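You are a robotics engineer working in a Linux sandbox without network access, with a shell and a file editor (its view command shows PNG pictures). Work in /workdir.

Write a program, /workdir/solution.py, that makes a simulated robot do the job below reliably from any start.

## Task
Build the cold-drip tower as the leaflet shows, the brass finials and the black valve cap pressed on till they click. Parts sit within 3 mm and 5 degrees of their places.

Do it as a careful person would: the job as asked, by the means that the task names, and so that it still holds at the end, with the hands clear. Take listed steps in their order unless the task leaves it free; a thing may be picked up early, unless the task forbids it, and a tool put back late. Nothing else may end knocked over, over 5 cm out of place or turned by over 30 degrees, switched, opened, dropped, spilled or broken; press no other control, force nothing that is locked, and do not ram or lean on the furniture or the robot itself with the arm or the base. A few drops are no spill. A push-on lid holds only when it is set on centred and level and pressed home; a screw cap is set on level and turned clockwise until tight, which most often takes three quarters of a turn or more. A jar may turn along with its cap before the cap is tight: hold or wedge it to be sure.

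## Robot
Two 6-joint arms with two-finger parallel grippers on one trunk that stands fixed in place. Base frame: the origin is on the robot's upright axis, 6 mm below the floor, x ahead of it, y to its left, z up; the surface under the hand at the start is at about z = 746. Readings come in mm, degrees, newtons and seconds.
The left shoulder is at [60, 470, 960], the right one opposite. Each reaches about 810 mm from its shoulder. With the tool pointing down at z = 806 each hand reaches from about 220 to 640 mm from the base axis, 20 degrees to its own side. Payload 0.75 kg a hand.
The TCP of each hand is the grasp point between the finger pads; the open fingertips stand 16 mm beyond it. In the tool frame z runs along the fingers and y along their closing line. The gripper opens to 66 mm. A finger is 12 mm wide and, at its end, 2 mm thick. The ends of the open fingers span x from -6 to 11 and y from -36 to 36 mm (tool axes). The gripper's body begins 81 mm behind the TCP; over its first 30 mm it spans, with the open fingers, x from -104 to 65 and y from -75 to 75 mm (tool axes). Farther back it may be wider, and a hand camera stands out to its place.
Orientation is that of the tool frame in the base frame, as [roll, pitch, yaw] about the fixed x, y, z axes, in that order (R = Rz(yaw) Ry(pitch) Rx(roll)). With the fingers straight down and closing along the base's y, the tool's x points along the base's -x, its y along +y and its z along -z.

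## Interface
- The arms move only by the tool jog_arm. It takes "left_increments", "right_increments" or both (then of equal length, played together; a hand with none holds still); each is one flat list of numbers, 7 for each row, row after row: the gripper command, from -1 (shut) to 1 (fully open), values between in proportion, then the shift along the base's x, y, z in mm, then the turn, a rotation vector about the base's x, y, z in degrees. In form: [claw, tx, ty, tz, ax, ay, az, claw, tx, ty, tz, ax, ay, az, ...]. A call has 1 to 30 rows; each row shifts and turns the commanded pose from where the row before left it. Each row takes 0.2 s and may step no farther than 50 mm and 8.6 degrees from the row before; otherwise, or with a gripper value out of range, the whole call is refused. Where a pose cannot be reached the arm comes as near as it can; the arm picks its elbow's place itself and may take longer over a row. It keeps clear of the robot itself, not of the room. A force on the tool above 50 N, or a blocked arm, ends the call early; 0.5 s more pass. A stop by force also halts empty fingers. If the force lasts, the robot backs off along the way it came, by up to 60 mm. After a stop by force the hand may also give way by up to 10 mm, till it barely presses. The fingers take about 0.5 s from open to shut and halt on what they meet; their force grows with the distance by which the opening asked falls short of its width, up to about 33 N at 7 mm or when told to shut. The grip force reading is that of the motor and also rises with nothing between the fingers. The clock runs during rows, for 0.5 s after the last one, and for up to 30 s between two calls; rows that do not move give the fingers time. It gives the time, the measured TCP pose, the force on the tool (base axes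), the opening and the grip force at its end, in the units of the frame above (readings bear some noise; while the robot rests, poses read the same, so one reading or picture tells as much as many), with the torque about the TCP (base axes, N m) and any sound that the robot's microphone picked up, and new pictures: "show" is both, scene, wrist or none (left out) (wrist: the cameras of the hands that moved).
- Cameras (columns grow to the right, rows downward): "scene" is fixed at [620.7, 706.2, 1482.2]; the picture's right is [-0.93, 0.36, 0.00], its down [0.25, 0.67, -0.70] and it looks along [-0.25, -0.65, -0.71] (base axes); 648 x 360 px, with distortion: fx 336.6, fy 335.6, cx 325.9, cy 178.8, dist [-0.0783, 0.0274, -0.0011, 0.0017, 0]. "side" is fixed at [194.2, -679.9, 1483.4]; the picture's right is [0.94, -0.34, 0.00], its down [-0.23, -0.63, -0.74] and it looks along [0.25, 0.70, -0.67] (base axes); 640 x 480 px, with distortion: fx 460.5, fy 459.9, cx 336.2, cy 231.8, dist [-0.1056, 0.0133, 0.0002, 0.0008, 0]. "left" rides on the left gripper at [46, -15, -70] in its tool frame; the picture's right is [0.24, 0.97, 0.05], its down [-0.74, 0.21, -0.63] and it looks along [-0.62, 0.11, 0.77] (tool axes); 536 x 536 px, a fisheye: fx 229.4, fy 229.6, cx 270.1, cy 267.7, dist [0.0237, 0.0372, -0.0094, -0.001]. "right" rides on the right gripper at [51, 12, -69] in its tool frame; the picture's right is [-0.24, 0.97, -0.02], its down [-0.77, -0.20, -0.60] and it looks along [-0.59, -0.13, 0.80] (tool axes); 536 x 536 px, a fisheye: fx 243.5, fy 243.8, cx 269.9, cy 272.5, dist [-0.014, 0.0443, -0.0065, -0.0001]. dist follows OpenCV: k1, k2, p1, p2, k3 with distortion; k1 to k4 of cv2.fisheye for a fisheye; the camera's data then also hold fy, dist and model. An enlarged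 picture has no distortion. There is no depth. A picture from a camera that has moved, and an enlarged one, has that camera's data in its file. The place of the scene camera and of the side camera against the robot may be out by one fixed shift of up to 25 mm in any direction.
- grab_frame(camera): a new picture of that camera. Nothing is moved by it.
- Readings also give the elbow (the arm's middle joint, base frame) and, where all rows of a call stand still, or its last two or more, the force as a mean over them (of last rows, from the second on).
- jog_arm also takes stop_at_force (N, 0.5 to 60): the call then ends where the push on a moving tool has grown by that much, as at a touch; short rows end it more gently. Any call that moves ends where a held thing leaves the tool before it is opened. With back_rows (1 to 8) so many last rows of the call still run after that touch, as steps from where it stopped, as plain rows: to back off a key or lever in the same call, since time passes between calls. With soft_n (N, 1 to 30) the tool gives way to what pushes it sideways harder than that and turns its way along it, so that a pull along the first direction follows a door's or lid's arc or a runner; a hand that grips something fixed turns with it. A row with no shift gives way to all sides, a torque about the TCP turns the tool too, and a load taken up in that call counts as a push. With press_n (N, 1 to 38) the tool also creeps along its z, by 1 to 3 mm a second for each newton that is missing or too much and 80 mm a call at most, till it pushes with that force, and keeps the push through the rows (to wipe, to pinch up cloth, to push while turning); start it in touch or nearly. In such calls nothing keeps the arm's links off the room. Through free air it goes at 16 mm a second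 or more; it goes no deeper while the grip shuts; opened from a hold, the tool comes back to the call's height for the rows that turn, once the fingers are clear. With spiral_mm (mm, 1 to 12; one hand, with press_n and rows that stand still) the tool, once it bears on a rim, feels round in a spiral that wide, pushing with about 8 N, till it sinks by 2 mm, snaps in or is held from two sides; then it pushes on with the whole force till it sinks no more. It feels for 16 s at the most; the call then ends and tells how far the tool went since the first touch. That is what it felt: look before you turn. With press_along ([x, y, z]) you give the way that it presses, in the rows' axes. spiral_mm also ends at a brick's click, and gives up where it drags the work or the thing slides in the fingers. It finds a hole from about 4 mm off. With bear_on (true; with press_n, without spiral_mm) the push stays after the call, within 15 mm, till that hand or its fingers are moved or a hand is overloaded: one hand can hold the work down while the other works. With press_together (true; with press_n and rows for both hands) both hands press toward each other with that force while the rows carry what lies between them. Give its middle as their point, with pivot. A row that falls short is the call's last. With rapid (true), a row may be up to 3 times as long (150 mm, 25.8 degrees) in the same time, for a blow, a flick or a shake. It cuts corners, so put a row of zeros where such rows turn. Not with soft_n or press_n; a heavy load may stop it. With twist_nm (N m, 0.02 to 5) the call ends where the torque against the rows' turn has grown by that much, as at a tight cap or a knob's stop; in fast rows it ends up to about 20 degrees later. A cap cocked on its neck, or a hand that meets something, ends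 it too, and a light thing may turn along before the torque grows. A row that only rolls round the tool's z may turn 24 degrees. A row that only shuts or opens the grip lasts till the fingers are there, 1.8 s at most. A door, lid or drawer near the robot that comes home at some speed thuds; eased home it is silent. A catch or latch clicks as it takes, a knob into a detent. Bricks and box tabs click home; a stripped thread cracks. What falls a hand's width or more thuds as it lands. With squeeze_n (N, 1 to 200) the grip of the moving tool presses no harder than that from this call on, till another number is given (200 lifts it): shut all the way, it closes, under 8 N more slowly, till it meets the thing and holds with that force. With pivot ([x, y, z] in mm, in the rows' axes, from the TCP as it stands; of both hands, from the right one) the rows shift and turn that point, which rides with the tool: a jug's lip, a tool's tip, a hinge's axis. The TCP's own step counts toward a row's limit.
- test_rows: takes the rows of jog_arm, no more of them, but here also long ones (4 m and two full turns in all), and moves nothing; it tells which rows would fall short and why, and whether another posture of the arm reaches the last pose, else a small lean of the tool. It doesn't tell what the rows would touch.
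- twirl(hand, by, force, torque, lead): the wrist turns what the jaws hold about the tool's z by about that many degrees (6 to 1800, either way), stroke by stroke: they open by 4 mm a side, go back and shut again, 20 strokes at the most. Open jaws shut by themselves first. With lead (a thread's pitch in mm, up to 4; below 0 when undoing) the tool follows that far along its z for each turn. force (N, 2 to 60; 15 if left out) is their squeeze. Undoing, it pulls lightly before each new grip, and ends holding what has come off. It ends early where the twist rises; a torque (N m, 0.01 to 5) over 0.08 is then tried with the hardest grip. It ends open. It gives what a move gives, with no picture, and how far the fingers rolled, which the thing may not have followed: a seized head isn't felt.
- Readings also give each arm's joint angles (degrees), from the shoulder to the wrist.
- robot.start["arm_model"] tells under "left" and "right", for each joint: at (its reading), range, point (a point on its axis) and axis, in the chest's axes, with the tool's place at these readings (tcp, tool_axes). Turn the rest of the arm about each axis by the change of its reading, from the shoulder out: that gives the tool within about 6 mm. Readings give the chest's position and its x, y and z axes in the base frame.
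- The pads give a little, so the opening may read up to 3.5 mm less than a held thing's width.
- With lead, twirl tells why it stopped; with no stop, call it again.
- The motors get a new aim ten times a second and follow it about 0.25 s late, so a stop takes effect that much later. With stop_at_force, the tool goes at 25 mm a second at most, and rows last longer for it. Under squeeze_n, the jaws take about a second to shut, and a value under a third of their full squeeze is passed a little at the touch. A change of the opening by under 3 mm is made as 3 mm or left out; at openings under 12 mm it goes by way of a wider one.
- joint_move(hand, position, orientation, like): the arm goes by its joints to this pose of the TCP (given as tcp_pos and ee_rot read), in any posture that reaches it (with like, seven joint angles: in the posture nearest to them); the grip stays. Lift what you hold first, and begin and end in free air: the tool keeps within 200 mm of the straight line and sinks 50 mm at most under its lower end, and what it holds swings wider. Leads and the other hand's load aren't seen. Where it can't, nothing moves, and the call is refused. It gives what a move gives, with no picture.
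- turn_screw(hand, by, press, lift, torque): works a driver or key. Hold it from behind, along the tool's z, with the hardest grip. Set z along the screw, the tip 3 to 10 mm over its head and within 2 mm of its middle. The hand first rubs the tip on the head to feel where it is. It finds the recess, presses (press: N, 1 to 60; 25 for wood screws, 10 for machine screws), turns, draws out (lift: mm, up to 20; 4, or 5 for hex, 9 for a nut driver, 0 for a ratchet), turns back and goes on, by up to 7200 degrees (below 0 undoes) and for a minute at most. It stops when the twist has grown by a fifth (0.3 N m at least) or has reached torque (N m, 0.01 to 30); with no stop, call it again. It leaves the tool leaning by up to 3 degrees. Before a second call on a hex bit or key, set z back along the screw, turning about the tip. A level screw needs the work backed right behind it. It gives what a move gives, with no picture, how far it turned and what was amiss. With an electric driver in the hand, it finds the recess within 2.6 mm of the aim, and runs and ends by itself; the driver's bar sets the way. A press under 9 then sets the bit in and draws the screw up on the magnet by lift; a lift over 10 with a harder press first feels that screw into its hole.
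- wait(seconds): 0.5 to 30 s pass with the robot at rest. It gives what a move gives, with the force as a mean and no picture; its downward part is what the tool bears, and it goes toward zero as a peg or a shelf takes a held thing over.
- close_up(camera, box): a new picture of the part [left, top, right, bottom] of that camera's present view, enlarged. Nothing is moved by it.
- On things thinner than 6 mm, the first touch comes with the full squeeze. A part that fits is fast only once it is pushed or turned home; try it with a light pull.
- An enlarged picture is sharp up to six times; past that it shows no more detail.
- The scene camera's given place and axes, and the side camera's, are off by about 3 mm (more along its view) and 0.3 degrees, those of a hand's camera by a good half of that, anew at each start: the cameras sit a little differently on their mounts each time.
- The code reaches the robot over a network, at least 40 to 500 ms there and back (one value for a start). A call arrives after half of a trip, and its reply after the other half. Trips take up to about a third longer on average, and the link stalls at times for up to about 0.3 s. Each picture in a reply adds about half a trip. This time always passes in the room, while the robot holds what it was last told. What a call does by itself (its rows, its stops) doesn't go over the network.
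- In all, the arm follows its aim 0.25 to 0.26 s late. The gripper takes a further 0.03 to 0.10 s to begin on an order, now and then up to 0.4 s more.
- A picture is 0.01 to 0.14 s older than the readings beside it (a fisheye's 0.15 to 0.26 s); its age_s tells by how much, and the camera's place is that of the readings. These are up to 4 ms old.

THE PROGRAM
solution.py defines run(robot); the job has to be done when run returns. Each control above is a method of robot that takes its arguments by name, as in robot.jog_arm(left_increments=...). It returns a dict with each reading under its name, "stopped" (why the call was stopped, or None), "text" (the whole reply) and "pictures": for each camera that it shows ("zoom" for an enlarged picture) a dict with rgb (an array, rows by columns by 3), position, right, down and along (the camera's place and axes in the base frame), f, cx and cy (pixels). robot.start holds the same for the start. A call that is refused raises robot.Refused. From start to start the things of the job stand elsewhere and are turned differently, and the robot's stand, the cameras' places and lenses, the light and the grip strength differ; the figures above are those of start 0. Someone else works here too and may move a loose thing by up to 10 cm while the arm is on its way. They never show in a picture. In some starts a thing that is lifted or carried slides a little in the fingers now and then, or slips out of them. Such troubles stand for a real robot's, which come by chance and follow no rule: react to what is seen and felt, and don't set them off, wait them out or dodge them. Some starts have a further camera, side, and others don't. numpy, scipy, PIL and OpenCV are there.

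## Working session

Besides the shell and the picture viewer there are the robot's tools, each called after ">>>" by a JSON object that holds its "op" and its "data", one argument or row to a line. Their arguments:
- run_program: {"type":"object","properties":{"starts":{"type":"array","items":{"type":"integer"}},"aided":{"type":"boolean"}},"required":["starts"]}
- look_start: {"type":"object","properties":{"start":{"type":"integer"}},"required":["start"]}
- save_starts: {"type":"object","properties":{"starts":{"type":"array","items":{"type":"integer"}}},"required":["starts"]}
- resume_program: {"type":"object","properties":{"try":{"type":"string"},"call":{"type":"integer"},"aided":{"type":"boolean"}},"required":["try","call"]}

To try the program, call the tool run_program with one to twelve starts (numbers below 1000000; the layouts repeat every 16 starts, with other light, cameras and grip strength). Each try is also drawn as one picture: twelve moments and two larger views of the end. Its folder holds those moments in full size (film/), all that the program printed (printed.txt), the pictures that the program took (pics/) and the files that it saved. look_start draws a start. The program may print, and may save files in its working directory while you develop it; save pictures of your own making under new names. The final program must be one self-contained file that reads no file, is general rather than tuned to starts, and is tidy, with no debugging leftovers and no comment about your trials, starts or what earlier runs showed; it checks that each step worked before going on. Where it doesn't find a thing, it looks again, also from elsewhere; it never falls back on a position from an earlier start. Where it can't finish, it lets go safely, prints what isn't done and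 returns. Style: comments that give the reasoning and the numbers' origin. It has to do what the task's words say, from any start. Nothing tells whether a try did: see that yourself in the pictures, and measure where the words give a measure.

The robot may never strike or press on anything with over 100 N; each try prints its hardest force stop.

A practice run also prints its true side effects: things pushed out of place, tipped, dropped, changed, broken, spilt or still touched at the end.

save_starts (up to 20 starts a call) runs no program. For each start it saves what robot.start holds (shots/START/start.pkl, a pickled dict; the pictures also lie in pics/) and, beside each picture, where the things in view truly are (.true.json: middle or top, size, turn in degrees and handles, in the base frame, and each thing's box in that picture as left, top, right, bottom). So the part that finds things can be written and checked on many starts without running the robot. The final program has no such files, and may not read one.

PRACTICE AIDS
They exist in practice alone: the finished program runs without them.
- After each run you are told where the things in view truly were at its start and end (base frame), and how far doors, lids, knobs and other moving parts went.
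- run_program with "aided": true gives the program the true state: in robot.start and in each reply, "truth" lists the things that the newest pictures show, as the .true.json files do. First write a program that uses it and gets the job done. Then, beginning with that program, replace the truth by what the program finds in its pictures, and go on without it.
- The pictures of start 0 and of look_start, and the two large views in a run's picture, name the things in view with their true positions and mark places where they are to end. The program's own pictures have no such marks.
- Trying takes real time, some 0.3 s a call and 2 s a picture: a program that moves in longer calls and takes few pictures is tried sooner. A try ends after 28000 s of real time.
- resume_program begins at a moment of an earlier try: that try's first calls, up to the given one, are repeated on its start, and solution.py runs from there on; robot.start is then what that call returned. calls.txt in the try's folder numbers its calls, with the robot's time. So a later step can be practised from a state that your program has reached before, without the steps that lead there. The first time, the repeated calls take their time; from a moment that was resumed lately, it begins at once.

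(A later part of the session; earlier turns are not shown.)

```bash
cd /workdir && cat src/h_job.py
```

```text
# ---------------------------------------------------------------- the job

# Poses of the left hand (x, y, z, azimuth toward the middle, lean); the right hand's are mirrored.
PARK = (300, 480, 1100, 0, 10)
SURVEY = [(420, 570, 1080, 60, 25), (510, 400, 1090, 0, 0), (460, 200, 1090, 20, 3), (330, 110, 1070, 0, 25),
          (340, 370, 1070, 15, 25)]
HAUNTS = [np.array([x, y, 0]) for x in (340, 590) for y in (-390, -130, 130, 390)]   # to search all within reach
PRESSED = ("finial", "cap")


def padded(points, margin):
    return np.vstack([points + margin * axis for axis in np.vstack([np.eye(3), -np.eye(3)])])


class Job:
    def __init__(self, robot):
        self.belief = Belief()
        self.arms = [Arm(robot, side, self.belief) for side in ("left", "right")]
        self.kit = Kit(self.belief, self.arms)
        self.planner = Planner(self.kit)
        self.tried, self.undone = [], []

    # ------------------------------------------------------------ getting about and looking

    def station(self, arm, x, y, z, azimuth, lean):
        return pose([x, y * arm.outward, z], tool_rotation(-azimuth * arm.outward * DEG, lean * DEG))

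    def travel(self, arm, T, roll=0.0):
        """Goes to a pose by a free way; failing that, by a high one, for which the other hand makes room if empty."""
        goal, other = arm.calibration.readings_for(T, roll), self.planner.other(arm)
        if not arm.chain.allows(goal, 2 * DEG):
            raise Trouble("out of reach")
        try:
            self.follow(arm, goal)
        except Barred:
            print("  barred") #DEV
            if not other.held:
                with suppress(Barred):
                    self.follow(other, other.chain.inverse(self.station(other, *PARK)))
            self.follow(arm, goal, self.belief.table + TALL + 50)

    def follow(self, arm, goal, height=0.0):
        for q in self.planner.route(arm, goal, height) if np.abs(goal - arm.q).max() > DEG else ():
            if arm.held and not straightens(arm.q, q):  # rows can't pass a straight wrist
                arm.glide(q)
                continue
            if not arm.held:
                with suppress(Barred):                  # the robot refuses a swing that bulges far from the straight line
                    arm.swing(q)
                    continue
            for stop in np.linspace(arm.q, q, 5)[1:]:
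                arm.swing(stop)

    def peer(self, arm, points, distance, turn, lean, worker=None, skip=0):
        """Brings a camera to where it sees the points, passing over the best places if told to; tells if it could."""
        for T in self.planner.vantages(arm, points, distance, turn, lean, worker)[skip:40:5]:
            with suppress(Barred):
                self.travel(arm, T)
                self.open_wide(arm)
                return True
        return False

    def watch(self, arm, part, worker, skip=0):
        """Brings the other hand to where it sees this one put the part in."""
        mouth = apply(self.kit.target(part), ring_points(min(part.shape.radius, POST_CIRCLE), part.entry + 5, 20)[0])
        self.peer(self.planner.other(arm), mouth, 200, 0, 50, worker, skip)

    def hover(self, arm, T, height):
        """Goes to so much above T, in the posture from which the tool can come straight down to it."""
        here, roll = arm.frame().T, 0.0
        if np.linalg.norm((T - here)[:2, 3]) < 15 and np.linalg.norm(between(here, T)[3:]) < 8 * DEG:
            return arm.line(raised(here, T[2, 3] + height - here[2, 3]))
        for level in np.linspace(0, height, 5):
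            q = arm.calibration.readings_for(raised(T, level), roll)
            roll = roll if q is None else q[3]
        self.travel(arm, raised(T, height), roll)

    def present(self, arm, part, T, height):
        """Hovers over the part's place with the other hand watching, even if that had to make way meanwhile."""
        self.watch(arm, part, T)
        posture = self.planner.other(arm).q
        self.hover(arm, T, height)
        if (self.planner.other(arm).q != posture).any():
            self.watch(arm, part, T)

    def park(self, arm):
        self.travel(arm, self.station(arm, *PARK))

    def open_wide(self, arm):
        if not arm.held and self.planner.room(arm)(apply(arm.frame().T, finger_points(66))).min() > 12:
            arm.grip(66)

    def look(self, arm, part, margin):
        """Takes an enlarged picture of the part and learns from it; returns it if the part shows where it may be."""
        view = arm.view(self.around(part, margin))
        seen = self.kit.spot(view, part, part)
        REC.look(self, view) #DEV
        return view if seen else None

    def around(self, part, margin):
        """Points that enclose the part."""
        return padded(apply(part.frame().T, hull_points(part)), margin)

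    def circle(self, arm, point):
        """Pictures of a place on the table from above and from two sides."""
        ring = ring_points(60, self.belief.table + 30, 30, point * [1, 1, 0])[0]
        return [arm.view() for turn, lean in ((50, 28), (0, 5), (-50, 28)) if self.peer(arm, ring, 295, turn, lean)]

    def free_arms(self, point):
        """The empty hands that can look down on a point, the nearer one first."""
        reaches = {arm: np.linalg.norm((point - arm.chain.shoulder)[:2]) for arm in self.arms if not arm.held}
        return [arm for rank, arm in enumerate(sorted(reaches, key=reaches.get)) if not rank or reaches[arm] < 780]

    def survey(self):
        kit, views = self.kit, []
        for arm in self.arms:
            arm.swing(self.planner.aloft(arm, arm.q, 1080))
            arm.swing(arm.chain.inverse(self.station(arm, *PARK)))
        for change in np.outer((0, 1, -1), (-25, -50, -10, -10, 6)):
            for arm, station in product(self.arms, SURVEY + change):
                q = arm.chain.inverse(self.station(arm, *station))
                if q is not None:
                    with suppress(Barred):
                        arm.swing(q)
                    views.append(arm.view())
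                    kit.seat_camera(views[-1])
            blank = self.belief.x.copy(), self.belief.P.copy()
            if kit.calibrate(views):
                break
            self.belief.x, self.belief.P = blank
        else:
            raise Lost("the base and the shelves are not all to be seen")
        kit.find_trays(kit.posed(views))
        self.planner.mark_out()
        for arm, tray in zip(self.arms, kit.trays):
            for view in self.circle(arm, tray.middle()):
                arm.calibration.moved_to(view.q)
                for part in [kit.base] + kit.of("shelf") + [tray]:
                    match = kit.match(view, part)
                    if match.quality > 0.42 and match.share > 0.4:
                        kit.accept(part, match)
                views.append(view)
            self.park(arm)
        for least in (40, 0):                           # large parts first, whose details would pass for small ones
            kit.find(kit.posed(views), [part for part in kit.parts
                                        if not part.found and part.shape.height + part.shape.radius > least])
        print("missing", [p.kind for p in kit.parts if not p.found], "scale %.3f" % self.belief.scale) #DEV
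        for part in kit.parts:
            if not part.found:
                self.search(part)

    def search(self, part):
        """Looks for a part that has moved or fallen: where it was last, around there, then all over the work."""
        kit, guesses = self.kit, [part.frame().T] * part.found
        last = next(other for other in [part] + kit.of(part.kind) + kit.trays if other.found).middle()
        places = [last] + sorted(HAUNTS, key=lambda place: np.hypot(*(place - last)[:2]))
        if part.found and part.holder in self.arms:
            guesses = [T for T in (part.taken_from, kit.target(part), raised(kit.target(part), part.entry))
                       if np.hypot(*(T - guesses[0])[:2, 3]) < 15]
        if self.confirm(part, guesses):
            return
        for place in places:
            views = []
            for arm in self.free_arms(place)[::-1]:
                if not self.planner.other(arm).held:
                    self.park(self.planner.other(arm))
                views += self.circle(arm, place)
            offers = kit.candidates(kit.posed(views), part.kind, place)
            REC.search(self, part, place, views) #DEV
            if self.confirm(part, [T for merit, T in offers[:12] if merit > max(0.5, offers[0][0] - 0.4)]):
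                return
        raise Lost("it is nowhere to be seen")

    def confirm(self, part, offers):
        """Settles, in enlarged pictures from two sides, which of the poses on offer the part has, if any."""
        offers, part.found = np.array(offers), False
        for _ in range(4):
            if part.found or not len(offers):
                break
            middles = offers[:, :3, 3] + offers[:, :3, 2] * part.shape.height / 2
            close = np.linalg.norm(middles - middles[0], axis=1) < 30
            arm, hull = self.free_arms(middles[0])[0], apply(offers[0], hull_points(part))
            views = [arm.view(padded(hull, 16)) for turn in (55, -55) if self.peer(arm, hull, 250, turn, 25)]
            self.kit.identify(part, views, list(offers[close][:4]))
            REC.identified(self, part, views, offers[0]) #DEV
            offers = offers[~close]
        return part.found

    def drag(self, arm, goal):
        """Short strokes, each pulling harder by as much as the last fell behind.

        The hand bears down with some 5 N, more if it rides up: enough to stay hooked, too little to jam the base.
        """
        force, stroke = -2 * UP, PLAY
        for _ in range(30):
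            left = (goal - arm.frame().T)[:3, 3] * [1, 1, 0]
            if np.linalg.norm(left) < 6 or left @ force < 0 and np.linalg.norm(left) < 20 or np.linalg.norm(force) > 22:
                break
            aim = pose(-unit(left) * max(np.linalg.norm(left) - stroke, 0)) @ goal
            arm.line(aim, 4, push=force)
            behind = (aim - arm.frame().T)[:3, 3]
            force = force + behind * [0.3, 0.3, 0.8] + 0.3 * UP * (arm.force[2] - 5)
            force[2], stroke = np.clip(force[2], -6, 2), max(20 - 2 * np.linalg.norm(behind), 8)
            print("  towed", -behind, "%.1f %.1f" % (np.hypot(*force[:2]), force[2]), arm.force) #DEV
        arm.line(arm.frame().T, push=0 * UP)

    def draw_base(self, base, towing):
        """Slides the base within easy reach of both arms, unless that has been given up, and looks at it."""
        for _ in range(3 * towing):
            shift = (self.planner.site() - base.frame().T[:3, 3]) * [1, 1, 0]
            print("shift", shift) #DEV
            if np.linalg.norm(shift) < 25:
                break
            arm, hook = self.planner.tow(shift)
            self.approach(arm, base, hook)
            arm.line(base.frame().T @ hook, 2, push=-4 * UP)
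            before = pose(PLAY * unit(shift)) @ arm.frame().T
            try:
                self.drag(arm, pose(shift) @ before)
            finally:
                moved = (arm.frame().T - before)[:3, 3] * [1, 1, 0]
                base.link.become(Frame(pose(moved)) @ base.frame(), spread((5, 5, 0.3), (0.1, 0.1, 6)))
            self.let_go(arm, base)
            if not self.look(arm, base, 15):
                raise Trouble("it did not follow the hand")
        for arm in self.arms:
            self.peer(arm, self.around(base, 0)[::7] + 25 * UP, 270, 0, 30)
            if not self.look(arm, base, 15):
                raise Trouble("it is not where it was")
            self.park(arm)

    # ------------------------------------------------------------ one part

    def approach(self, arm, part, grasp):
        """Brings the open fingers to just above the grasp, looking at the part on the way."""
        lift, opening = self.planner.lift_for(part), self.planner.opening_for(part)
        self.tried, other = [part.frame().T @ grasp], self.planner.other(arm)
        if np.linalg.norm((other.frame().T - part.frame().T)[:2, 3]) < 280:
            with suppress(Barred):
                self.park(other)
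        arm.grip(opening if opening < 63 else 66)
        self.hover(arm, part.frame().T @ grasp, lift)
        part.link.loosen(part.slid(1.5, 1.5))
        view = self.look(arm, part, 12)
        if not view:
            raise Trouble("it is not where it was")
        if 180 in TILTS.get(part.kind, [180]) and not part.identified and self.kit.upturned(view, part):
            raise Trouble("it may lie the other way up")
        arm.line(raised(part.frame().T @ grasp, lift - LIFT + 12))
        if not self.look(arm, part, 6):
            raise Trouble("it is not where it was")
        self.descend(arm, part.frame().T @ grasp, (15, 7))

    def descend(self, arm, T, heights):
        """Comes down toward T in stages, each of which corrects the last."""
        for height in heights:
            arm.line(raised(T, height), 3.5)
            if (arm.frame().T - T)[2, 3] > height + 9:
                raise Trouble("something is in the hand's way")

    def holds(self, arm, part):
        return -5 < arm.opening - GRIPS[part.kind][0] * self.belief.scale < 3      # the pads give by up to 3.5 mm

    def close_on(self, arm, part):
        arm.grip(0)
        print("  opening %.1f of %.1f" % (arm.opening, GRIPS[part.kind][0] * self.belief.scale)) #DEV
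        if not self.holds(arm, part):
            raise Trouble("the fingers did not get it")

    def pick(self, arm, part, grasp):
        self.approach(arm, part, grasp)
        arm.line(part.frame().T @ grasp, 2, push=0 * UP)
        print("  at grasp", (arm.frame().T - part.frame().T @ grasp)[:3, 3]) #DEV
        self.close_on(arm, part)
        part.pass_to(arm, spread(0, 0))
        arm.held, part.taken_from = part, part.frame().T
        aside = apply(part.link.T @ grasp, PAD)[1]      # the shutting fingers have centred it between them
        part.link.become(Frame(pose([0, -aside, 0])) @ part.link.frame(), part.doubt(1.5, 2))
        down = arm.frame().T
        arm.line(raised(down, LIFT + 15), 4)
        if not (self.in_hand(arm, part, 0) or self.in_hand(arm, part, 7)):
            arm.line(down, 3, push=0 * UP)
            part.pass_to(None, spread(0, 0))
            self.let_go(arm, part)
            raise Trouble("what the fingers got does not look like it")

    def in_hand(self, arm, part, doubt):
        """Looks at the held part, allowing that it has slid by so many mm and degrees; tells if it shows."""
        part.link.loosen(part.doubt(doubt, doubt))
        return self.look(arm, part, 8 + 1.5 * doubt)

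    def lay_down(self, arm, part):
        """Puts the part in the hand down on a tray."""
        planner = self.planner
        _, rest = planner.berth(arm, part, inv(part.link.T), planner.rests(arm, part), planner.room(arm, hands=False))
        if rest is None:
            rest = part.taken_from
        self.hover(arm, rest @ inv(part.link.T), 40)
        self.in_hand(arm, part, 2.5)
        self.descend(arm, rest @ inv(part.link.T), (20, 8))
        arm.line(rest @ inv(part.link.T), 2, push=-2 * UP)
        print("  laid", part.frame().T[:3, 3], part.frame().T[:3, 2], (part.frame().T - rest)[:3, 3]) #DEV
        part.pass_to(None, part.doubt(2, 3))
        self.let_go(arm, part)

    def take(self, part):
        """Picks the part up so that it can be put in; if no grasp suits that, it is first laid down better."""
        planner = self.planner
        for _ in range(4):
            planner.mark_out()
            cost, arm, grasp = planner.choose(part, lambda arm: planner.seats(part))
            relay = planner.choose(part, lambda arm: planner.rests(arm, part)) if cost > 25 else (np.inf,)
            print(part.kind, arm and arm.side, arm and "lean %.0f" % (np.arccos(-grasp[2, 2]) / DEG), "cost %.1f %.1f" % (cost, relay[0])) #DEV
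            if cost < relay[0] + 15:
                return self.pick(arm, part, grasp)
            if relay[0] == np.inf:
                break
            _, arm, grasp = relay
            self.pick(arm, part, grasp)
            self.lay_down(arm, part)
        raise Trouble("no hand can take it and put it in")

    def let_go(self, arm, part):
        arm.held = None
        if arm.claw < 1:
            arm.grip(arm.opening + 9)
        for lift in np.array([1, 0.6, 0.3]) * (self.planner.lift_for(part) + 10):
            if self.planner.strain(arm, raised(arm.frame().T, lift), 0) < np.inf:
                arm.line(raised(arm.frame().T, lift), 5)
                break
        self.open_wide(arm)

    def marks(self, part):
        """The parts of the tower by which this one's place is told: the topmost flat one, and its guides."""
        decks = [other for other in self.kit.parts[:self.kit.parts.index(part)] if other.kind in ("base", "shelf", "lid")]
        return decks[-1:] + [guide for guide in self.kit.guides(part) if guide is not decks[-1]]

    def sight(self, part, doubt):
        """Both cameras look at the part and its place, allowing that it or the tower has shifted by so much."""
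        part.link.loosen(part.doubt(doubt, doubt))
        self.kit.base.link.loosen(spread((0.5, 0.5, 0), (0, 0, 0.25)) * doubt)
        for guide in self.kit.guides(part):
            guide.link.loosen(guide.doubt(0, WOBBLE.get(guide.kind, 0) * doubt / 3))
        part_shows = tower_shows = False
        for arm in sorted(self.arms, key=lambda arm: arm.held is None):
            mouth = apply(self.kit.target(part), ring_points(part.shape.radius + 20, part.entry - 20, 20)[0])
            view = arm.view(np.vstack([self.around(part, 4 * doubt), mouth]))
            tower_shows |= self.kit.spot_tower(view, self.marks(part))
            part_shows |= self.kit.spot(view, part, part)
            REC.look(self, view) #DEV
        if not part_shows:
            raise Trouble("it does not show at its place")
        if not tower_shows and part.holder in self.arms:
            raise Astray("the tower does not show")

    def place(self, arm, part):
        kit, planner = self.kit, self.planner
        part.guides, part.entry = part.stages[0]
        _, seat = planner.berth(arm, part, inv(part.link.T), planner.seats(part), planner.room(arm, hands=False))
        if seat is None:
            self.lay_down(arm, part)
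            raise Trouble("it has turned in the fingers")
        berth, tool = inv(kit.target(part)) @ seat, seat @ inv(part.link.T)
        self.present(arm, part, tool, kit.headroom(part) + 30 - berth[2, 3])
        floors = [entry * self.belief.scale + 12 for _, entry in part.stages[1:]] + [berth[2, 3]]
        for (part.guides, part.entry), floor in zip(part.stages, floors):
            self.thread(arm, part, pose(rotation=berth[:3, :3]), floor)
        for settled in [part] + [kit.parts[index] for index in part.stages[0][0] if kit.parts[index].kind in WOBBLE]:
            kit.install(settled)
        self.let_go(arm, part)

    def thread(self, arm, part, turn, floor):
        """Brings the part onto its guides and down along them, to so much above its place."""
        entry, aside = part.entry * self.belief.scale, np.zeros(3)

        def tool(height):
            return pose(aside + UP * height) @ self.kit.target(part) @ turn @ inv(part.link.T)

        def miss():
            return (part.frame().T - self.kit.target(part))[:3, 3] - aside

        def sinks(height):
            for push in (0, 2.5):
                arm.line(tool(height), 2, push=-push * UP)
                print("  down %.0f" % height, miss() - UP * height, arm.force) #DEV
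                if miss()[2] < height + 2.5 + (entry - height) / 15:
                    return True
            return False

        for attempt in range(9):
            if attempt in (2, 5):                       # look afresh, from higher up and from elsewhere
                arm.line(tool(entry + 35), 4)
                self.watch(arm, part, tool(0), 2 * attempt)
            aside = 1.6 * heading(2.4 * attempt) * (attempt > 2)    # what the pictures get wrong is found by trying
            self.sight(part, 2.5)
            print("  miss", miss() - UP * entry, "tilt", part.frame().T[:2, 2] / DEG) #DEV
            arm.line(tool(entry + 10), 4)
            self.sight(part, 1)
            for _ in range(4):
                arm.line(tool(entry + 6), 2)
                arm.line(tool(entry + 2.5), 2)
                print("  near", miss() - UP * entry) #DEV
                if np.hypot(*miss()[:2]) < 1.0:
                    break
                arm.line(tool(entry + 10), 4)
            if all(sinks(height) for height in np.linspace(max(entry - 5.5, 0), floor, int((entry - floor) / 12) + 2)):
                break
            print("stuck", part.kind, miss() - UP * entry) #DEV
        else:
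            raise Trouble("it does not go in")
        if floor < 1:
            arm.line(tool(0), 2, push=-2 * UP)
        print("  in", miss(), arm.force) #DEV

    def inspect(self, part, proud):
        """Sees whether the part sits at its place, or no more than so much proud of it."""
        wobble = WOBBLE.get(part.kind, 0)
        part.link.loosen(part.doubt((0, 0, 3), wobble))
        self.kit.base.link.loosen(spread((1.5, 1.5, 0), (0, 0, 1)))
        self.sight(part, 1)
        off = between(pose(part.place), part.link.T)
        print("  left at", off / spread(1, 1)) #DEV
        if not self.kit.sits(part, proud):
            raise Trouble("it sits off its place")
        self.belief.assume(part.link.frame().J, -off, spread((0.4, 0.4, 0.7 + proud), 0.15 + wobble))   # the seats' play

    def press(self, part):
        """Bears on the part with shut fingers, harder and harder, till it clicks."""
        arm, touch = self.planner.poke(part)
        self.tried = [part.frame().T @ touch]
        self.present(arm, part, part.frame().T @ touch, 30)
        self.look(arm, part, 12)
        arm.grip(0)
        self.descend(arm, part.frame().T @ touch, (15, 7, 2))
        for push in range(0, 80, 4):
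            arm.line(raised(part.frame().T @ touch, -4), 2, push=-push * UP)
            slid = (arm.frame().T - part.frame().T @ touch)[:3, 3]
            print("  press", arm.side[0], push, slid, arm.force, arm.clicks) #DEV
            if arm.clicks or arm.force[2] > 38 or np.linalg.norm(slid) > 6:     # the stiffest fits take about 28 N
                break
        arm.line(raised(part.frame().T @ touch, -2), 2, push=0 * UP)
        self.let_go(arm, part)

    def clicked(self):
        return any(arm.clicks for arm in self.arms)

    def fit(self, part):
        proud = part.entry / 2 if part.kind in PRESSED else 0
        if part.holder is None and self.kit.sits(part, proud):
            self.kit.install(part)
        if part.holder is None:
            self.take(part)
        if part.holder in self.arms:
            self.place(part.holder, part)
        if not proud:
            return self.inspect(part, 0)
        for _ in range(4):
            if self.clicked():
                return self.kit.install(part)
            self.inspect(part, proud)
            self.press(part)
        if not self.clicked():
            self.undone.append("a %s is on, but was not heard to click" % part.kind)

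    def back_off(self, part):
        """Lifts the hands out of the work; only one that still has the part stays shut."""
        for arm in self.arms:
            if arm.held and self.holds(arm, part):
                self.in_hand(arm, part, 7)
                with suppress(Trouble):
                    arm.line(raised(arm.frame().T, part.stages[0][1] + 10))
            elif arm.claw < 1 or self.planner.room(arm)(apply(arm.frame().T, finger_points(66))).min() < 15:
                if arm.held: print("lost at", part.frame().T[:3, 3] - UP * self.belief.table) #DEV
                self.let_go(arm, part)

    def recover(self, part, trouble, afresh):
        """After a mishap, finds what is lost. If the part lies as it did, the next try is to be made another way."""
        self.back_off(part)
        if isinstance(trouble, Astray):
            self.search(self.kit.base)
        if afresh and any(arm.held for arm in self.arms):
            self.lay_down(part.holder, part)
        if not any(arm.held for arm in self.arms):
            before = part.middle()
            self.search(part)
            if np.linalg.norm(part.middle() - before) < 8:
                self.planner.mishaps += self.tried

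    def step(self, part):
        """Does one step of the leaflet, trying again after mishaps."""
        trouble, self.planner.mishaps = None, []
        for arm in self.arms:
            arm.clicks = 0
        for attempt in range(8):
            try:
                if trouble or not part.found:
                    self.recover(part, trouble, attempt in (3, 6))
                return self.draw_base(part, attempt < 6) if part is self.kit.base else self.fit(part)
            except Trouble as latest:
                trouble = latest
                print("TROUBLE", part.kind, trouble, REC.n) #DEV
                if "no hand" in str(trouble) and attempt > 1: break #DEV
                if isinstance(trouble, Lost):
                    break
        raise trouble

    def give_up(self, part):
        """Frees the hands: a part still held is laid on a tray, or else lowered onto whatever is beneath it."""
        with suppress(Trouble):
            self.back_off(part)
        for arm in self.arms:
            with suppress(Trouble):
                if arm.held:
                    self.lay_down(arm, part)
            with suppress(Trouble):
                if arm.held:
                    clearance, points = self.planner.room(arm), apply(arm.frame().T, laden_points(arm))
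                    drop = next(drop for drop in range(0, 900, 3) if clearance(points - drop * UP).min() < 4)
                    arm.line(raised(arm.frame().T, -drop))
                    self.let_go(arm, part)

    def build(self):
        if self.kit.base.found: self.survey = self.draw_base = lambda *a: 0 #DEV
        left = list(self.kit.parts)
        left = [part for part in left if part.holder is not self.kit.base] #DEV
        try:
            self.survey()
            while left:
                REC.mark(self, left[0]) #DEV
                self.step(left[0])
                left.pop(0)
        except Trouble as trouble:
            self.undone += ["%s (%s)" % (left[0].kind, trouble)] + [part.kind for part in left[1:]]
            self.give_up(left[0])
        for arm in self.arms:
            with suppress(Trouble):
                self.park(arm)


def run(robot):
    job = Job(robot)
    job = REC.resume(job) #DEV
    job.build()
    print("Not done: " + ", ".join(job.undone) if job.undone else "The tower is built.")
    _print(job.undone[:1]) #DEV
```

```bash
cd /workdir && cat src/e_kit.py
```

```text
# ---------------------------------------------------------------- the kit on the table

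class Part:
    """One part. Its link is its pose on its holder: the table (None), a hand, or the base."""

    def __init__(self, belief, kind, place=None, *stages):
        self.belief, self.kind, self.shape = belief, kind, SHAPES[kind]
        self.place, self.stages = place, stages
        self.guides, self.entry = stages[0] if stages else ((), 0)      # of the stage that it is at
        self.link = Link(belief, pose(), spread(0, 0))
        self.holder, self.taken_from, self.found, self.identified = None, None, False, False

    def frame(self):
        if self.holder is None:
            return self.link.frame()
        if isinstance(self.holder, Part):
            return self.holder.frame() @ self.belief.scaled(self.link.frame(), 1)
        return self.holder.frame() @ self.link.frame()

    def inward(self):
        """From the robot's axes and millimetres to the part's own axes and units."""
        return np.diag([1 / self.belief.scale] * 3 + [1]) @ inv(self.frame().T)

    def middle(self):
        return apply(self.frame().T, UP * self.shape.height * self.belief.scale / 2)

    def doubt(self, mm, degrees):
        """A spread for this part; the turn of a round one about its own axis is of no concern."""
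        return spread(mm, degrees) * [1, 1, 1, 1, 1, isinstance(self.shape, Plate)]

    def slid(self, mm, degrees, rest=0.5):
        """A spread for a shift and a turn on the level, whichever way up it lies; rest is for all else."""
        up = np.minimum(np.abs(self.frame().T[2, :3]), 1)
        return self.doubt(rest + mm * np.sqrt(1 - up ** 2), rest + degrees * up)

    def pass_to(self, holder, sigmas):
        frame = self.frame() if holder is None else holder.frame().inverse() @ self.frame()
        self.link.become(self.belief.scaled(frame, -1) if isinstance(holder, Part) else frame, sigmas)
        self.holder = holder


class Kit:
    def __init__(self, belief, arms):
        self.belief, self.arms = belief, arms
        self.parts = [Part(belief, *step) for step in STEPS]
        self.trays = [Part(belief, "tray") for _ in range(2)]
        self.base = self.parts[0]

    def of(self, kind):
        return [part for part in self.parts if part.kind == kind]

    def known(self):
        return [part for part in self.parts + self.trays if part.found and (part.holder is not self.base or self.base.found)]

    def guides(self, part):
        return [self.parts[index] for index in part.guides]

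    def target(self, part):
        """The part's pose in the tower, shifted as far as its guides stand off where it meets them."""
        mouth = part.place + UP * part.entry
        shifts = [apply(guide.link.T, mouth - guide.place) - mouth for guide in self.guides(part) if guide.holder]
        shift = np.mean(shifts, 0) * [1, 1, 0] if shifts else 0
        return self.base.frame().T @ pose((part.place + shift) * self.belief.scale)

    def sits(self, part, proud):
        """Whether the part is at its place within the task's 3 mm and 5 degrees, but for standing so much proud."""
        T = inv(self.target(part)) @ part.frame().T
        yaw = wrap(np.arctan2(T[1, 0], T[0, 0]), 120 * DEG) * isinstance(part.shape, Plate)
        return np.hypot(*T[:2, 3]) < 3.5 and -4 < T[2, 3] < 2.5 + proud and min(T[2, 2], np.cos(yaw)) > np.cos(4.5 * DEG)

    def install(self, part):
        part.holder = self.base
        part.link.become(Frame(pose(part.place)), spread(0, 0))

    def headroom(self, part):
        """How far (mm) above its place the part is over everything that surrounds that place."""
        tops = [other.place[2] + other.shape.height for other in self.parts if other.holder is self.base
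                and np.hypot(*(other.place - part.place)[:2]) < other.shape.radius + part.shape.radius]
        return max([top - part.place[2] for top in tops] + [part.stages[0][1]]) * self.belief.scale

    def seen_from(self, view, part):
        return self.belief.scaled(view.camera().inverse() @ part.frame(), -1)

    def lay(self, view, part):
        """Lays the part on the picture where it is thought to be, leaving out what other parts and the other hand hide."""
        camera, scale = view.camera().T, self.belief.scale
        others = [(other.shape, other.inward() @ camera) for other in self.known() if other is not part]
        hands = [(hand_solids(arm.opening), inv(arm.frame().T) @ camera) for arm in self.arms if arm is not view.arm]

        def visible(points):
            shown = view.shows(points * scale)
            points = points * scale - 1.5 * unit(points)
            for shape, X in others:
                shown &= ~shape.hides(apply(X, points), X[:3, 3], 0)
            for solids, X in hands:
                shown &= ~blocked(solids, apply(X, points), X[:3, 3], 1.5)
            return shown

        frame = self.seen_from(view, part)
        return Match(view, part.shape, frame.T, self.belief.covariance(frame), visible)

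    def match(self, view, part):
        return self.lay(view, part).search()

    def share(self, view, part):
        """How much of the part's outline is in sight."""
        match = self.lay(view, part)
        match.edges(match.T)
        return match.share

    def accept(self, part, match):
        frame = self.seen_from(match.view, part)
        self.belief.learn(frame.J, match.information, match.information @ between(frame.T, match.T) + match.pull)

    def spot(self, view, part, nudged):
        """Learns the part's pose from a picture and tells whether it shows; it or the base may have been nudged."""
        least = FAINT.get(part.kind, 0.35)
        match, kept = self.match(view, part), self.belief.P.copy()
        if nudged and match.share > (0.12 if nudged is part else 0.3) and match.quality < 1.4 * least:
            nudged.link.loosen(part.doubt(4, 4) if part.holder in self.arms else nudged.slid(5, 4, 0))
            wider = self.match(view, part)
            if wider.quality > 1.7 * least:
                match = wider
                match.wide = True #DEV
            else:
                self.belief.P = kept
        seen = match.share > 0.06 and match.quality > (least if match.share > 0.12 else 0.7)
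        view.shown = getattr(view, "shown", []) + [(part, match, seen)] #DEV
        if seen:
            self.accept(part, match)
        return seen

    def spot_tower(self, view, marks):
        """Learns where the tower is from these parts of it; tells whether any shows.

        A sliver of a part fits many an edge, so those that show most come first and narrow the search for the rest.
        """
        seen = False
        for mark in sorted(marks, key=lambda mark: -self.share(view, mark) * (1 + isinstance(mark.shape, Plate))):
            seen |= self.spot(view, mark, None if seen else self.base)
        return seen

    def seat_camera(self, view):
        """The open fingers in the picture tell how the camera sits on the hand."""
        frame = view.arm.calibration.mount.frame().inverse()
        doubt = self.belief.covariance(frame) + np.diag(spread(0.7, 0) ** 2)
        match = Match(view, Fingers(), frame.T, doubt, lambda points: True).search()
        if match.quality > 0.7:
            information = match.information / 30        # every picture shows the same outline, so each adds little
            self.belief.learn(frame.J, information, information @ between(frame.T, match.T))

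    def calibrate(self, views):
        """Learns the arms' errors from all sightings of the base and the shelves; tells if that worked."""
        belief = self.belief
        blank = belief.x.copy(), belief.P.copy()
        plates, sightings = [self.base] + self.of("shelf"), {}
        for view in views:
            for kind, match in find_plates(view, belief):
                T = view.camera().T @ match.T
                sightings[view, plates[0 if kind == "base" else 1 if T[1, 3] > 0 else 2]] = match
        for part in plates:
            places = {key: key[0].camera().T @ match.T for key, match in sightings.items() if key[1] is part}
            if not places:
                return False
            typical = min(places.values(), key=lambda T: sum(np.linalg.norm((T - U)[:3, 3]) for U in places.values()))
            part.link.anchor, part.found = typical, True
            for key, T in places.items():
                match = sightings.pop(key)
                turn = between(T, typical)[5]           # a plate looks the same every 120 degrees
                if np.linalg.norm((T - typical)[:3, 3]) < 130:
                    T = nudge(match.T, np.r_[np.zeros(5), turn - wrap(turn, 120 * DEG)])
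                    sightings[key] = Match(key[0], part.shape, T, np.diag(spread(2, 2) ** 2)).search()
        for _ in range(2):
            self.settle(views, plates, sightings, blank)
            for view in views:
                view.arm.calibration.moved_to(view.q)
                for part in plates:
                    kept = belief.P.copy()
                    part.link.loosen(spread(2, 1))
                    match = self.match(view, part)
                    belief.P = kept
                    sightings.pop((view, part), None)
                    if match.quality > 0.42 and match.share > 0.5:
                        sightings[view, part] = match
        self.settle(views, plates, sightings, blank)
        return all(sum(view.arm is arm and part is self.base for view, part in sightings) > 1 for arm in self.arms)

    def settle(self, views, plates, sightings, blank):
        """The first errors are too large for one linear step, so the sightings are taken in repeatedly."""
        belief = self.belief
        for _ in range(4):
            belief.P = blank[1].copy()
            for part in plates:
                part.link.become(Frame(part.link.T), spread(100, 30))
            fixed = slice(0, self.base.link.slot.start)
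            belief.P[fixed, fixed] *= 100
            belief.rests(self.base.frame(), 0, 0.2, 0.05)
            for shelf in plates[1:]:
                belief.rests(shelf.frame(), RACKED["shelf"], 1.5, 5)    # on its two bars, or tipped over one
            for view in views:
                view.arm.calibration.moved_to(view.q)
                for part in plates:
                    if (view, part) in sightings:
                        self.accept(part, sightings[view, part])
            information = np.linalg.inv(blank[1][fixed, fixed])
            belief.learn(np.eye(belief.SIZE)[fixed], information, information @ (blank[0] - belief.x)[fixed])

    def posed(self, views):
        """The pictures with their cameras' poses, and with masks of what no known thing accounts for."""
        posed = [(view, view.camera().T, view.free.copy()) for view in views]
        for (view, camera, free), part in product(posed, self.known()):
            X = part.inward() @ camera
            points = part.shape.edges(X[:3, 3], 2)[0]
            if isinstance(part.shape, Plate):           # something may lie on it, so only its edges are masked
                foot, out = part.shape.outline(2)
                points = np.vstack([points, foot[((X[:3, 3] - foot) * out).sum(1) > 0]])
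            pixels = view.lens.project(apply(np.linalg.inv(X), points)).round().astype(np.int32)
            if not isinstance(part.shape, Plate):
                cv2.fillConvexPoly(free, cv2.convexHull(pixels), 0)
            cv2.polylines(free, pixels[:, None], True, 0, 4)
        return posed

    def scan(self, views, shape, T, step, count=12):
        """How well all the pictures together show the shape at each place of a square grid around T."""
        scale, spacing = self.belief.scale, (shape.radius + shape.height / 3) / 5
        offsets = (np.indices((count, count, 1)).reshape(3, -1).T - [(count - 1) / 2, (count - 1) / 2, 0]) * step
        total, weight = np.zeros(len(offsets)), np.full(len(offsets), 0.3)
        for view, camera, free in views:
            X = inv(camera) @ T
            X[:3, 3] /= scale
            distance = np.linalg.norm(X[:3, 3])
            if X[2, 3] < 0.4 * distance or distance > 700:
                continue
            eye = inv(X)[:3, 3]
            points, tangents = shape.edges(eye, spacing)
            own = ~shape.hides(points, eye, -0.4)
            pixels, normals, J = view.trace(X, points[own], tangents[own])
            weights = shares(pixels, 0.7 * spacing * view.lens.f[0] / distance)
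            weights *= min(1, (400 / distance) ** 2) / weights.sum()
            pixels = pixels + (offsets @ T[:3, :3] / scale @ J[:, :, :3].reshape(-1, 3).T).reshape(len(offsets), -1, 2)
            counted = sample(free, pixels, cv2.INTER_NEAREST)
            total += view.support(pixels, normals, 1) * counted @ weights
            weight += counted @ weights
        return T[:3, 3] + offsets, total / weight

    def find_trays(self, views):
        """Each tray carries a shelf in its near, outer quarter."""
        for tray, shelf, side in zip(self.trays, self.of("shelf"), (1, -1)):
            best = -1
            for yaw in np.arange(-40, 41, 2.5) * DEG:
                middle = shelf.frame().T[:3, 3] + rot(UP * yaw) @ [78, -side * 48, 0]
                turn = rot(UP * yaw)
                places, scores = self.scan(views, tray.shape, pose([*middle[:2], self.belief.table], turn), 4, 26)
                if scores.max() > best:
                    best, T = scores.max(), pose(places[scores.argmax()], turn)
            self.put(tray, T, spread((3, 3, 0.5), (0.1, 0.1, 1.5)))

    def put(self, part, T, sigmas):
        """Enters a part's pose, tied to the base so that later corrections carry it along."""
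        base = self.base.frame()
        part.link.become(base @ Frame(inv(base.T) @ T), sigmas)
        part.holder, part.found = None, True

    def level_at(self, points):
        """How far (mm) the points lie outside the nearest tray, in plan."""
        return np.min([tray.shape.beyond_outline(apply(tray.inward(), points)) for tray in self.trays], 0)

    def decks(self, kind, fallen):
        """What a part may rest on (None is the table), with its level and its possible tilts there."""
        table, scale = self.belief.table, self.belief.scale
        tilts = TILTS.get(kind, (0, 90, 180)) if fallen else (0,)
        plates = [part for part in self.parts if fallen and part.found and isinstance(part.shape, Plate)]
        plates += self.trays * (fallen or kind not in RACKED)
        return ([(None, table, tilts)] + [(tray, table + RACKED[kind] * scale, (0,)) for tray in self.trays if kind in RACKED]
                + [(plate, plate.frame().T[2, 3] + plate.shape.height * scale, tilts) for plate in plates])

    def spots(self, views, kind, tiles, fallen):
        """The better poses for a part within 60 mm squares around the given points, and their scores."""
        shape, scale, spots = SHAPES[kind], self.belief.scale, []
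        for deck, level, tilts in self.decks(kind, fallen):
            def overhang(points):
                return deck.shape.beyond_outline(apply(deck.inward(), points)) if deck else -self.level_at(points)

            poses, scores, near = [pose()], [0.0], tiles[overhang(tiles + UP * level) < 35] + UP * level
            for tilt in tilts:
                T, span = shape.resting(tilt), 120 if isinstance(shape, Plate) else 360 if tilt % 180 else 1
                for tile, yaw in product(near, np.arange(0, span * DEG, 5 / (shape.height / 2 + shape.radius))):
                    U = pose(tile, rot(UP * yaw)) @ pose(T[:3, 3] * scale, T[:3, :3])
                    p, s = self.scan(views, shape, U, 3, 20)
                    peaks = np.flatnonzero(s == cv2.dilate(s.reshape(20, 20), np.ones((5, 5))).ravel())
                    peaks = peaks[np.argsort(s[peaks])[-4:]]
                    poses += [pose(place, U[:3, :3]) for place in p[peaks]]
                    scores += list(s[peaks])
            poses = np.array(poses)
            axes = poses[:, None, :3, 3] + np.linspace(0, shape.height * scale, 7)[:, None] * poses[:, None, :3, 2]
            gaps = [other.shape.distance(apply(other.inward(), axes), hollow=False).min(1) for other in self.known()
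                    if other is not deck and other not in self.trays]
            vacant = np.all(np.array(gaps) > min(0.6 * shape.radius, 12), 0)
            spots.append((poses, np.array(scores) * (overhang(axes[:, 3]) < 3) * vacant))
        return map(np.concatenate, zip(*spots))

    def candidates(self, views, kind, near=None):
        """Poses in which a part of this kind seems to rest, as (merit, pose); a merit of 1 is typical.

        It is looked for standing on or beside the trays, or, near a given point, in any way that it may have fallen.
        """
        belief, shape, fallen = self.belief, SHAPES[kind], near is not None
        radius, heights, colour, typical = LOOKS[kind]
        tiles = np.array([(x, y, 0) for x in range(200, 850, 60) for y in range(-750, 751, 60)])
        tiles = tiles[np.hypot(*(tiles - near).T[:2]) < 200 if fallen else self.level_at(tiles) < 130]
        poses, scores = self.spots(views, kind, tiles, fallen)
        radius = radius or 0.7 * shape.radius * fallen   # a lying rod mirrors the lamp along its middle
        skin = np.vstack([ring_points(radius, z, 100)[0] for z in heights]) * belief.scale
        wood = np.array([(x, y, TRAY) for x in range(-130, 131, 26) for y in range(-130, 131, 26)]) * belief.scale
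        wood = np.vstack([apply(tray.frame().T, wood) for tray in self.trays])
        woods = [view.tint(apply(inv(camera), wood)) for view, camera, _ in views]
        found = []
        for _ in range(60 if fallen else 35):
            if scores.max() < 0.4 * typical:
                break
            T = poses[scores.argmax()]
            scores[(np.linalg.norm((poses - T)[:, :3, 3], axis=1) < 12) & (poses[:, :3, 2] @ T[:3, 2] > 0.7)] = 0
            p, s = self.scan(views, shape, T, 1, 7)
            T = pose(p[s.argmax()], T[:3, :3])
            tints = [view.tint(apply(inv(camera) @ T, skin)) - wood for (view, camera, _), wood in zip(views, woods)]
            tints = [tint for tint in tints if np.isfinite(tint).all()]
            if len(tints) > 1:
                miss = (np.median(tints, 0) - colour) / ([0.12, 0.05, 0.09] + (0.3 if fallen else 0.2) * np.abs(colour))
                self.dbg = getattr(self, "dbg", []) + [(kind, p[s.argmax()], s.max(), np.median(tints, 0))] #DEV
                # A tall thing beside the trays is likelier a glass or a bottle than a part that nobody has moved.
                stray = not fallen and shape.height > 25 and T[2, 3] < belief.table + 1
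                found.append((min(s.max() / typical, 1.15 + fallen) - 0.02 * miss @ miss - 0.4 * stray, T))
        return sorted(found, key=lambda offer: -offer[0])

    def upturned(self, view, part):
        """Whether the part, turned end for end, would explain the picture about as well."""
        T, doubt = self.seen_from(view, part).T, np.diag(part.doubt(1.5, 1.5) ** 2)
        kept, flipped = (Match(view, part.shape, U, doubt).search().evidence() @ [1, -0.3]
                         for U in (T, T @ pose(UP * part.shape.height, rot([0, np.pi, 0]))))
        return flipped > 0.95 * kept

    def identify(self, part, views, rivals):
        """Gives the part whichever of these poses, or the first turned end for end, best explains the pictures."""
        belief, outcomes = self.belief, []
        x, P = belief.x, belief.P
        if isinstance(part.shape, Turned):
            rivals = rivals + [rivals[0] @ pose(UP * part.shape.height * belief.scale, rot([0, np.pi, 0]))]
        for T, propped in product(rivals, (False, True)):
            belief.x, belief.P, lengths = x.copy(), P.copy(), []
            self.put(part, T, spread(0, 0))
            part.link.loosen(part.slid(4, 3, 5 if propped else 0.8))
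            for view in views:
                match = self.match(view, part)
                if match.share > 0.3 and match.quality:
                    self.accept(part, match)
                    lengths.append(match.evidence())
                    REC.offer(T, propped, match, lengths[-1]) #DEV
            if lengths and all(found > 1.6 * FAINT.get(part.kind, 0.35) * called for found, called in lengths):
                outcomes.append((np.sum(lengths, 0) @ [1, -0.3] * (1 - 0.1 * propped), part.link.anchor, belief.x, belief.P))
        part.found = part.identified = bool(outcomes)
        _, part.link.anchor, belief.x, belief.P = max(outcomes or [(0, rivals[0], x, P)], key=lambda outcome: outcome[0])

    def find(self, views, parts):
        """Finds round parts that stand upright; places are shared out so that they are best explained."""
        offers = [(*offer, kind) for kind in {part.kind for part in parts} for offer in self.candidates(views, kind)]
        places = []
        for merit, T, kind in sorted(offers, key=lambda offer: -offer[0]):
            near = [claims for U, radius, claims in places if np.linalg.norm((T - U)[:2, 3]) < 1.2 * radius + 8]
            if near:
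                near[0].setdefault(kind, (merit, T))
            else:
                places.append((T, SHAPES[kind].radius, {kind: (merit, T)}))
        gains = np.reshape([max(claims.get(part.kind, [0])[0] - 0.55, 0) for part in parts for _, _, claims in places],
                           (len(parts), len(places)))
        for row, column in zip(*linear_sum_assignment(gains, maximize=True)):
            if gains[row, column]:
                self.put(parts[row], places[column][2][parts[row].kind][1], parts[row].doubt(1.5, 1))
```

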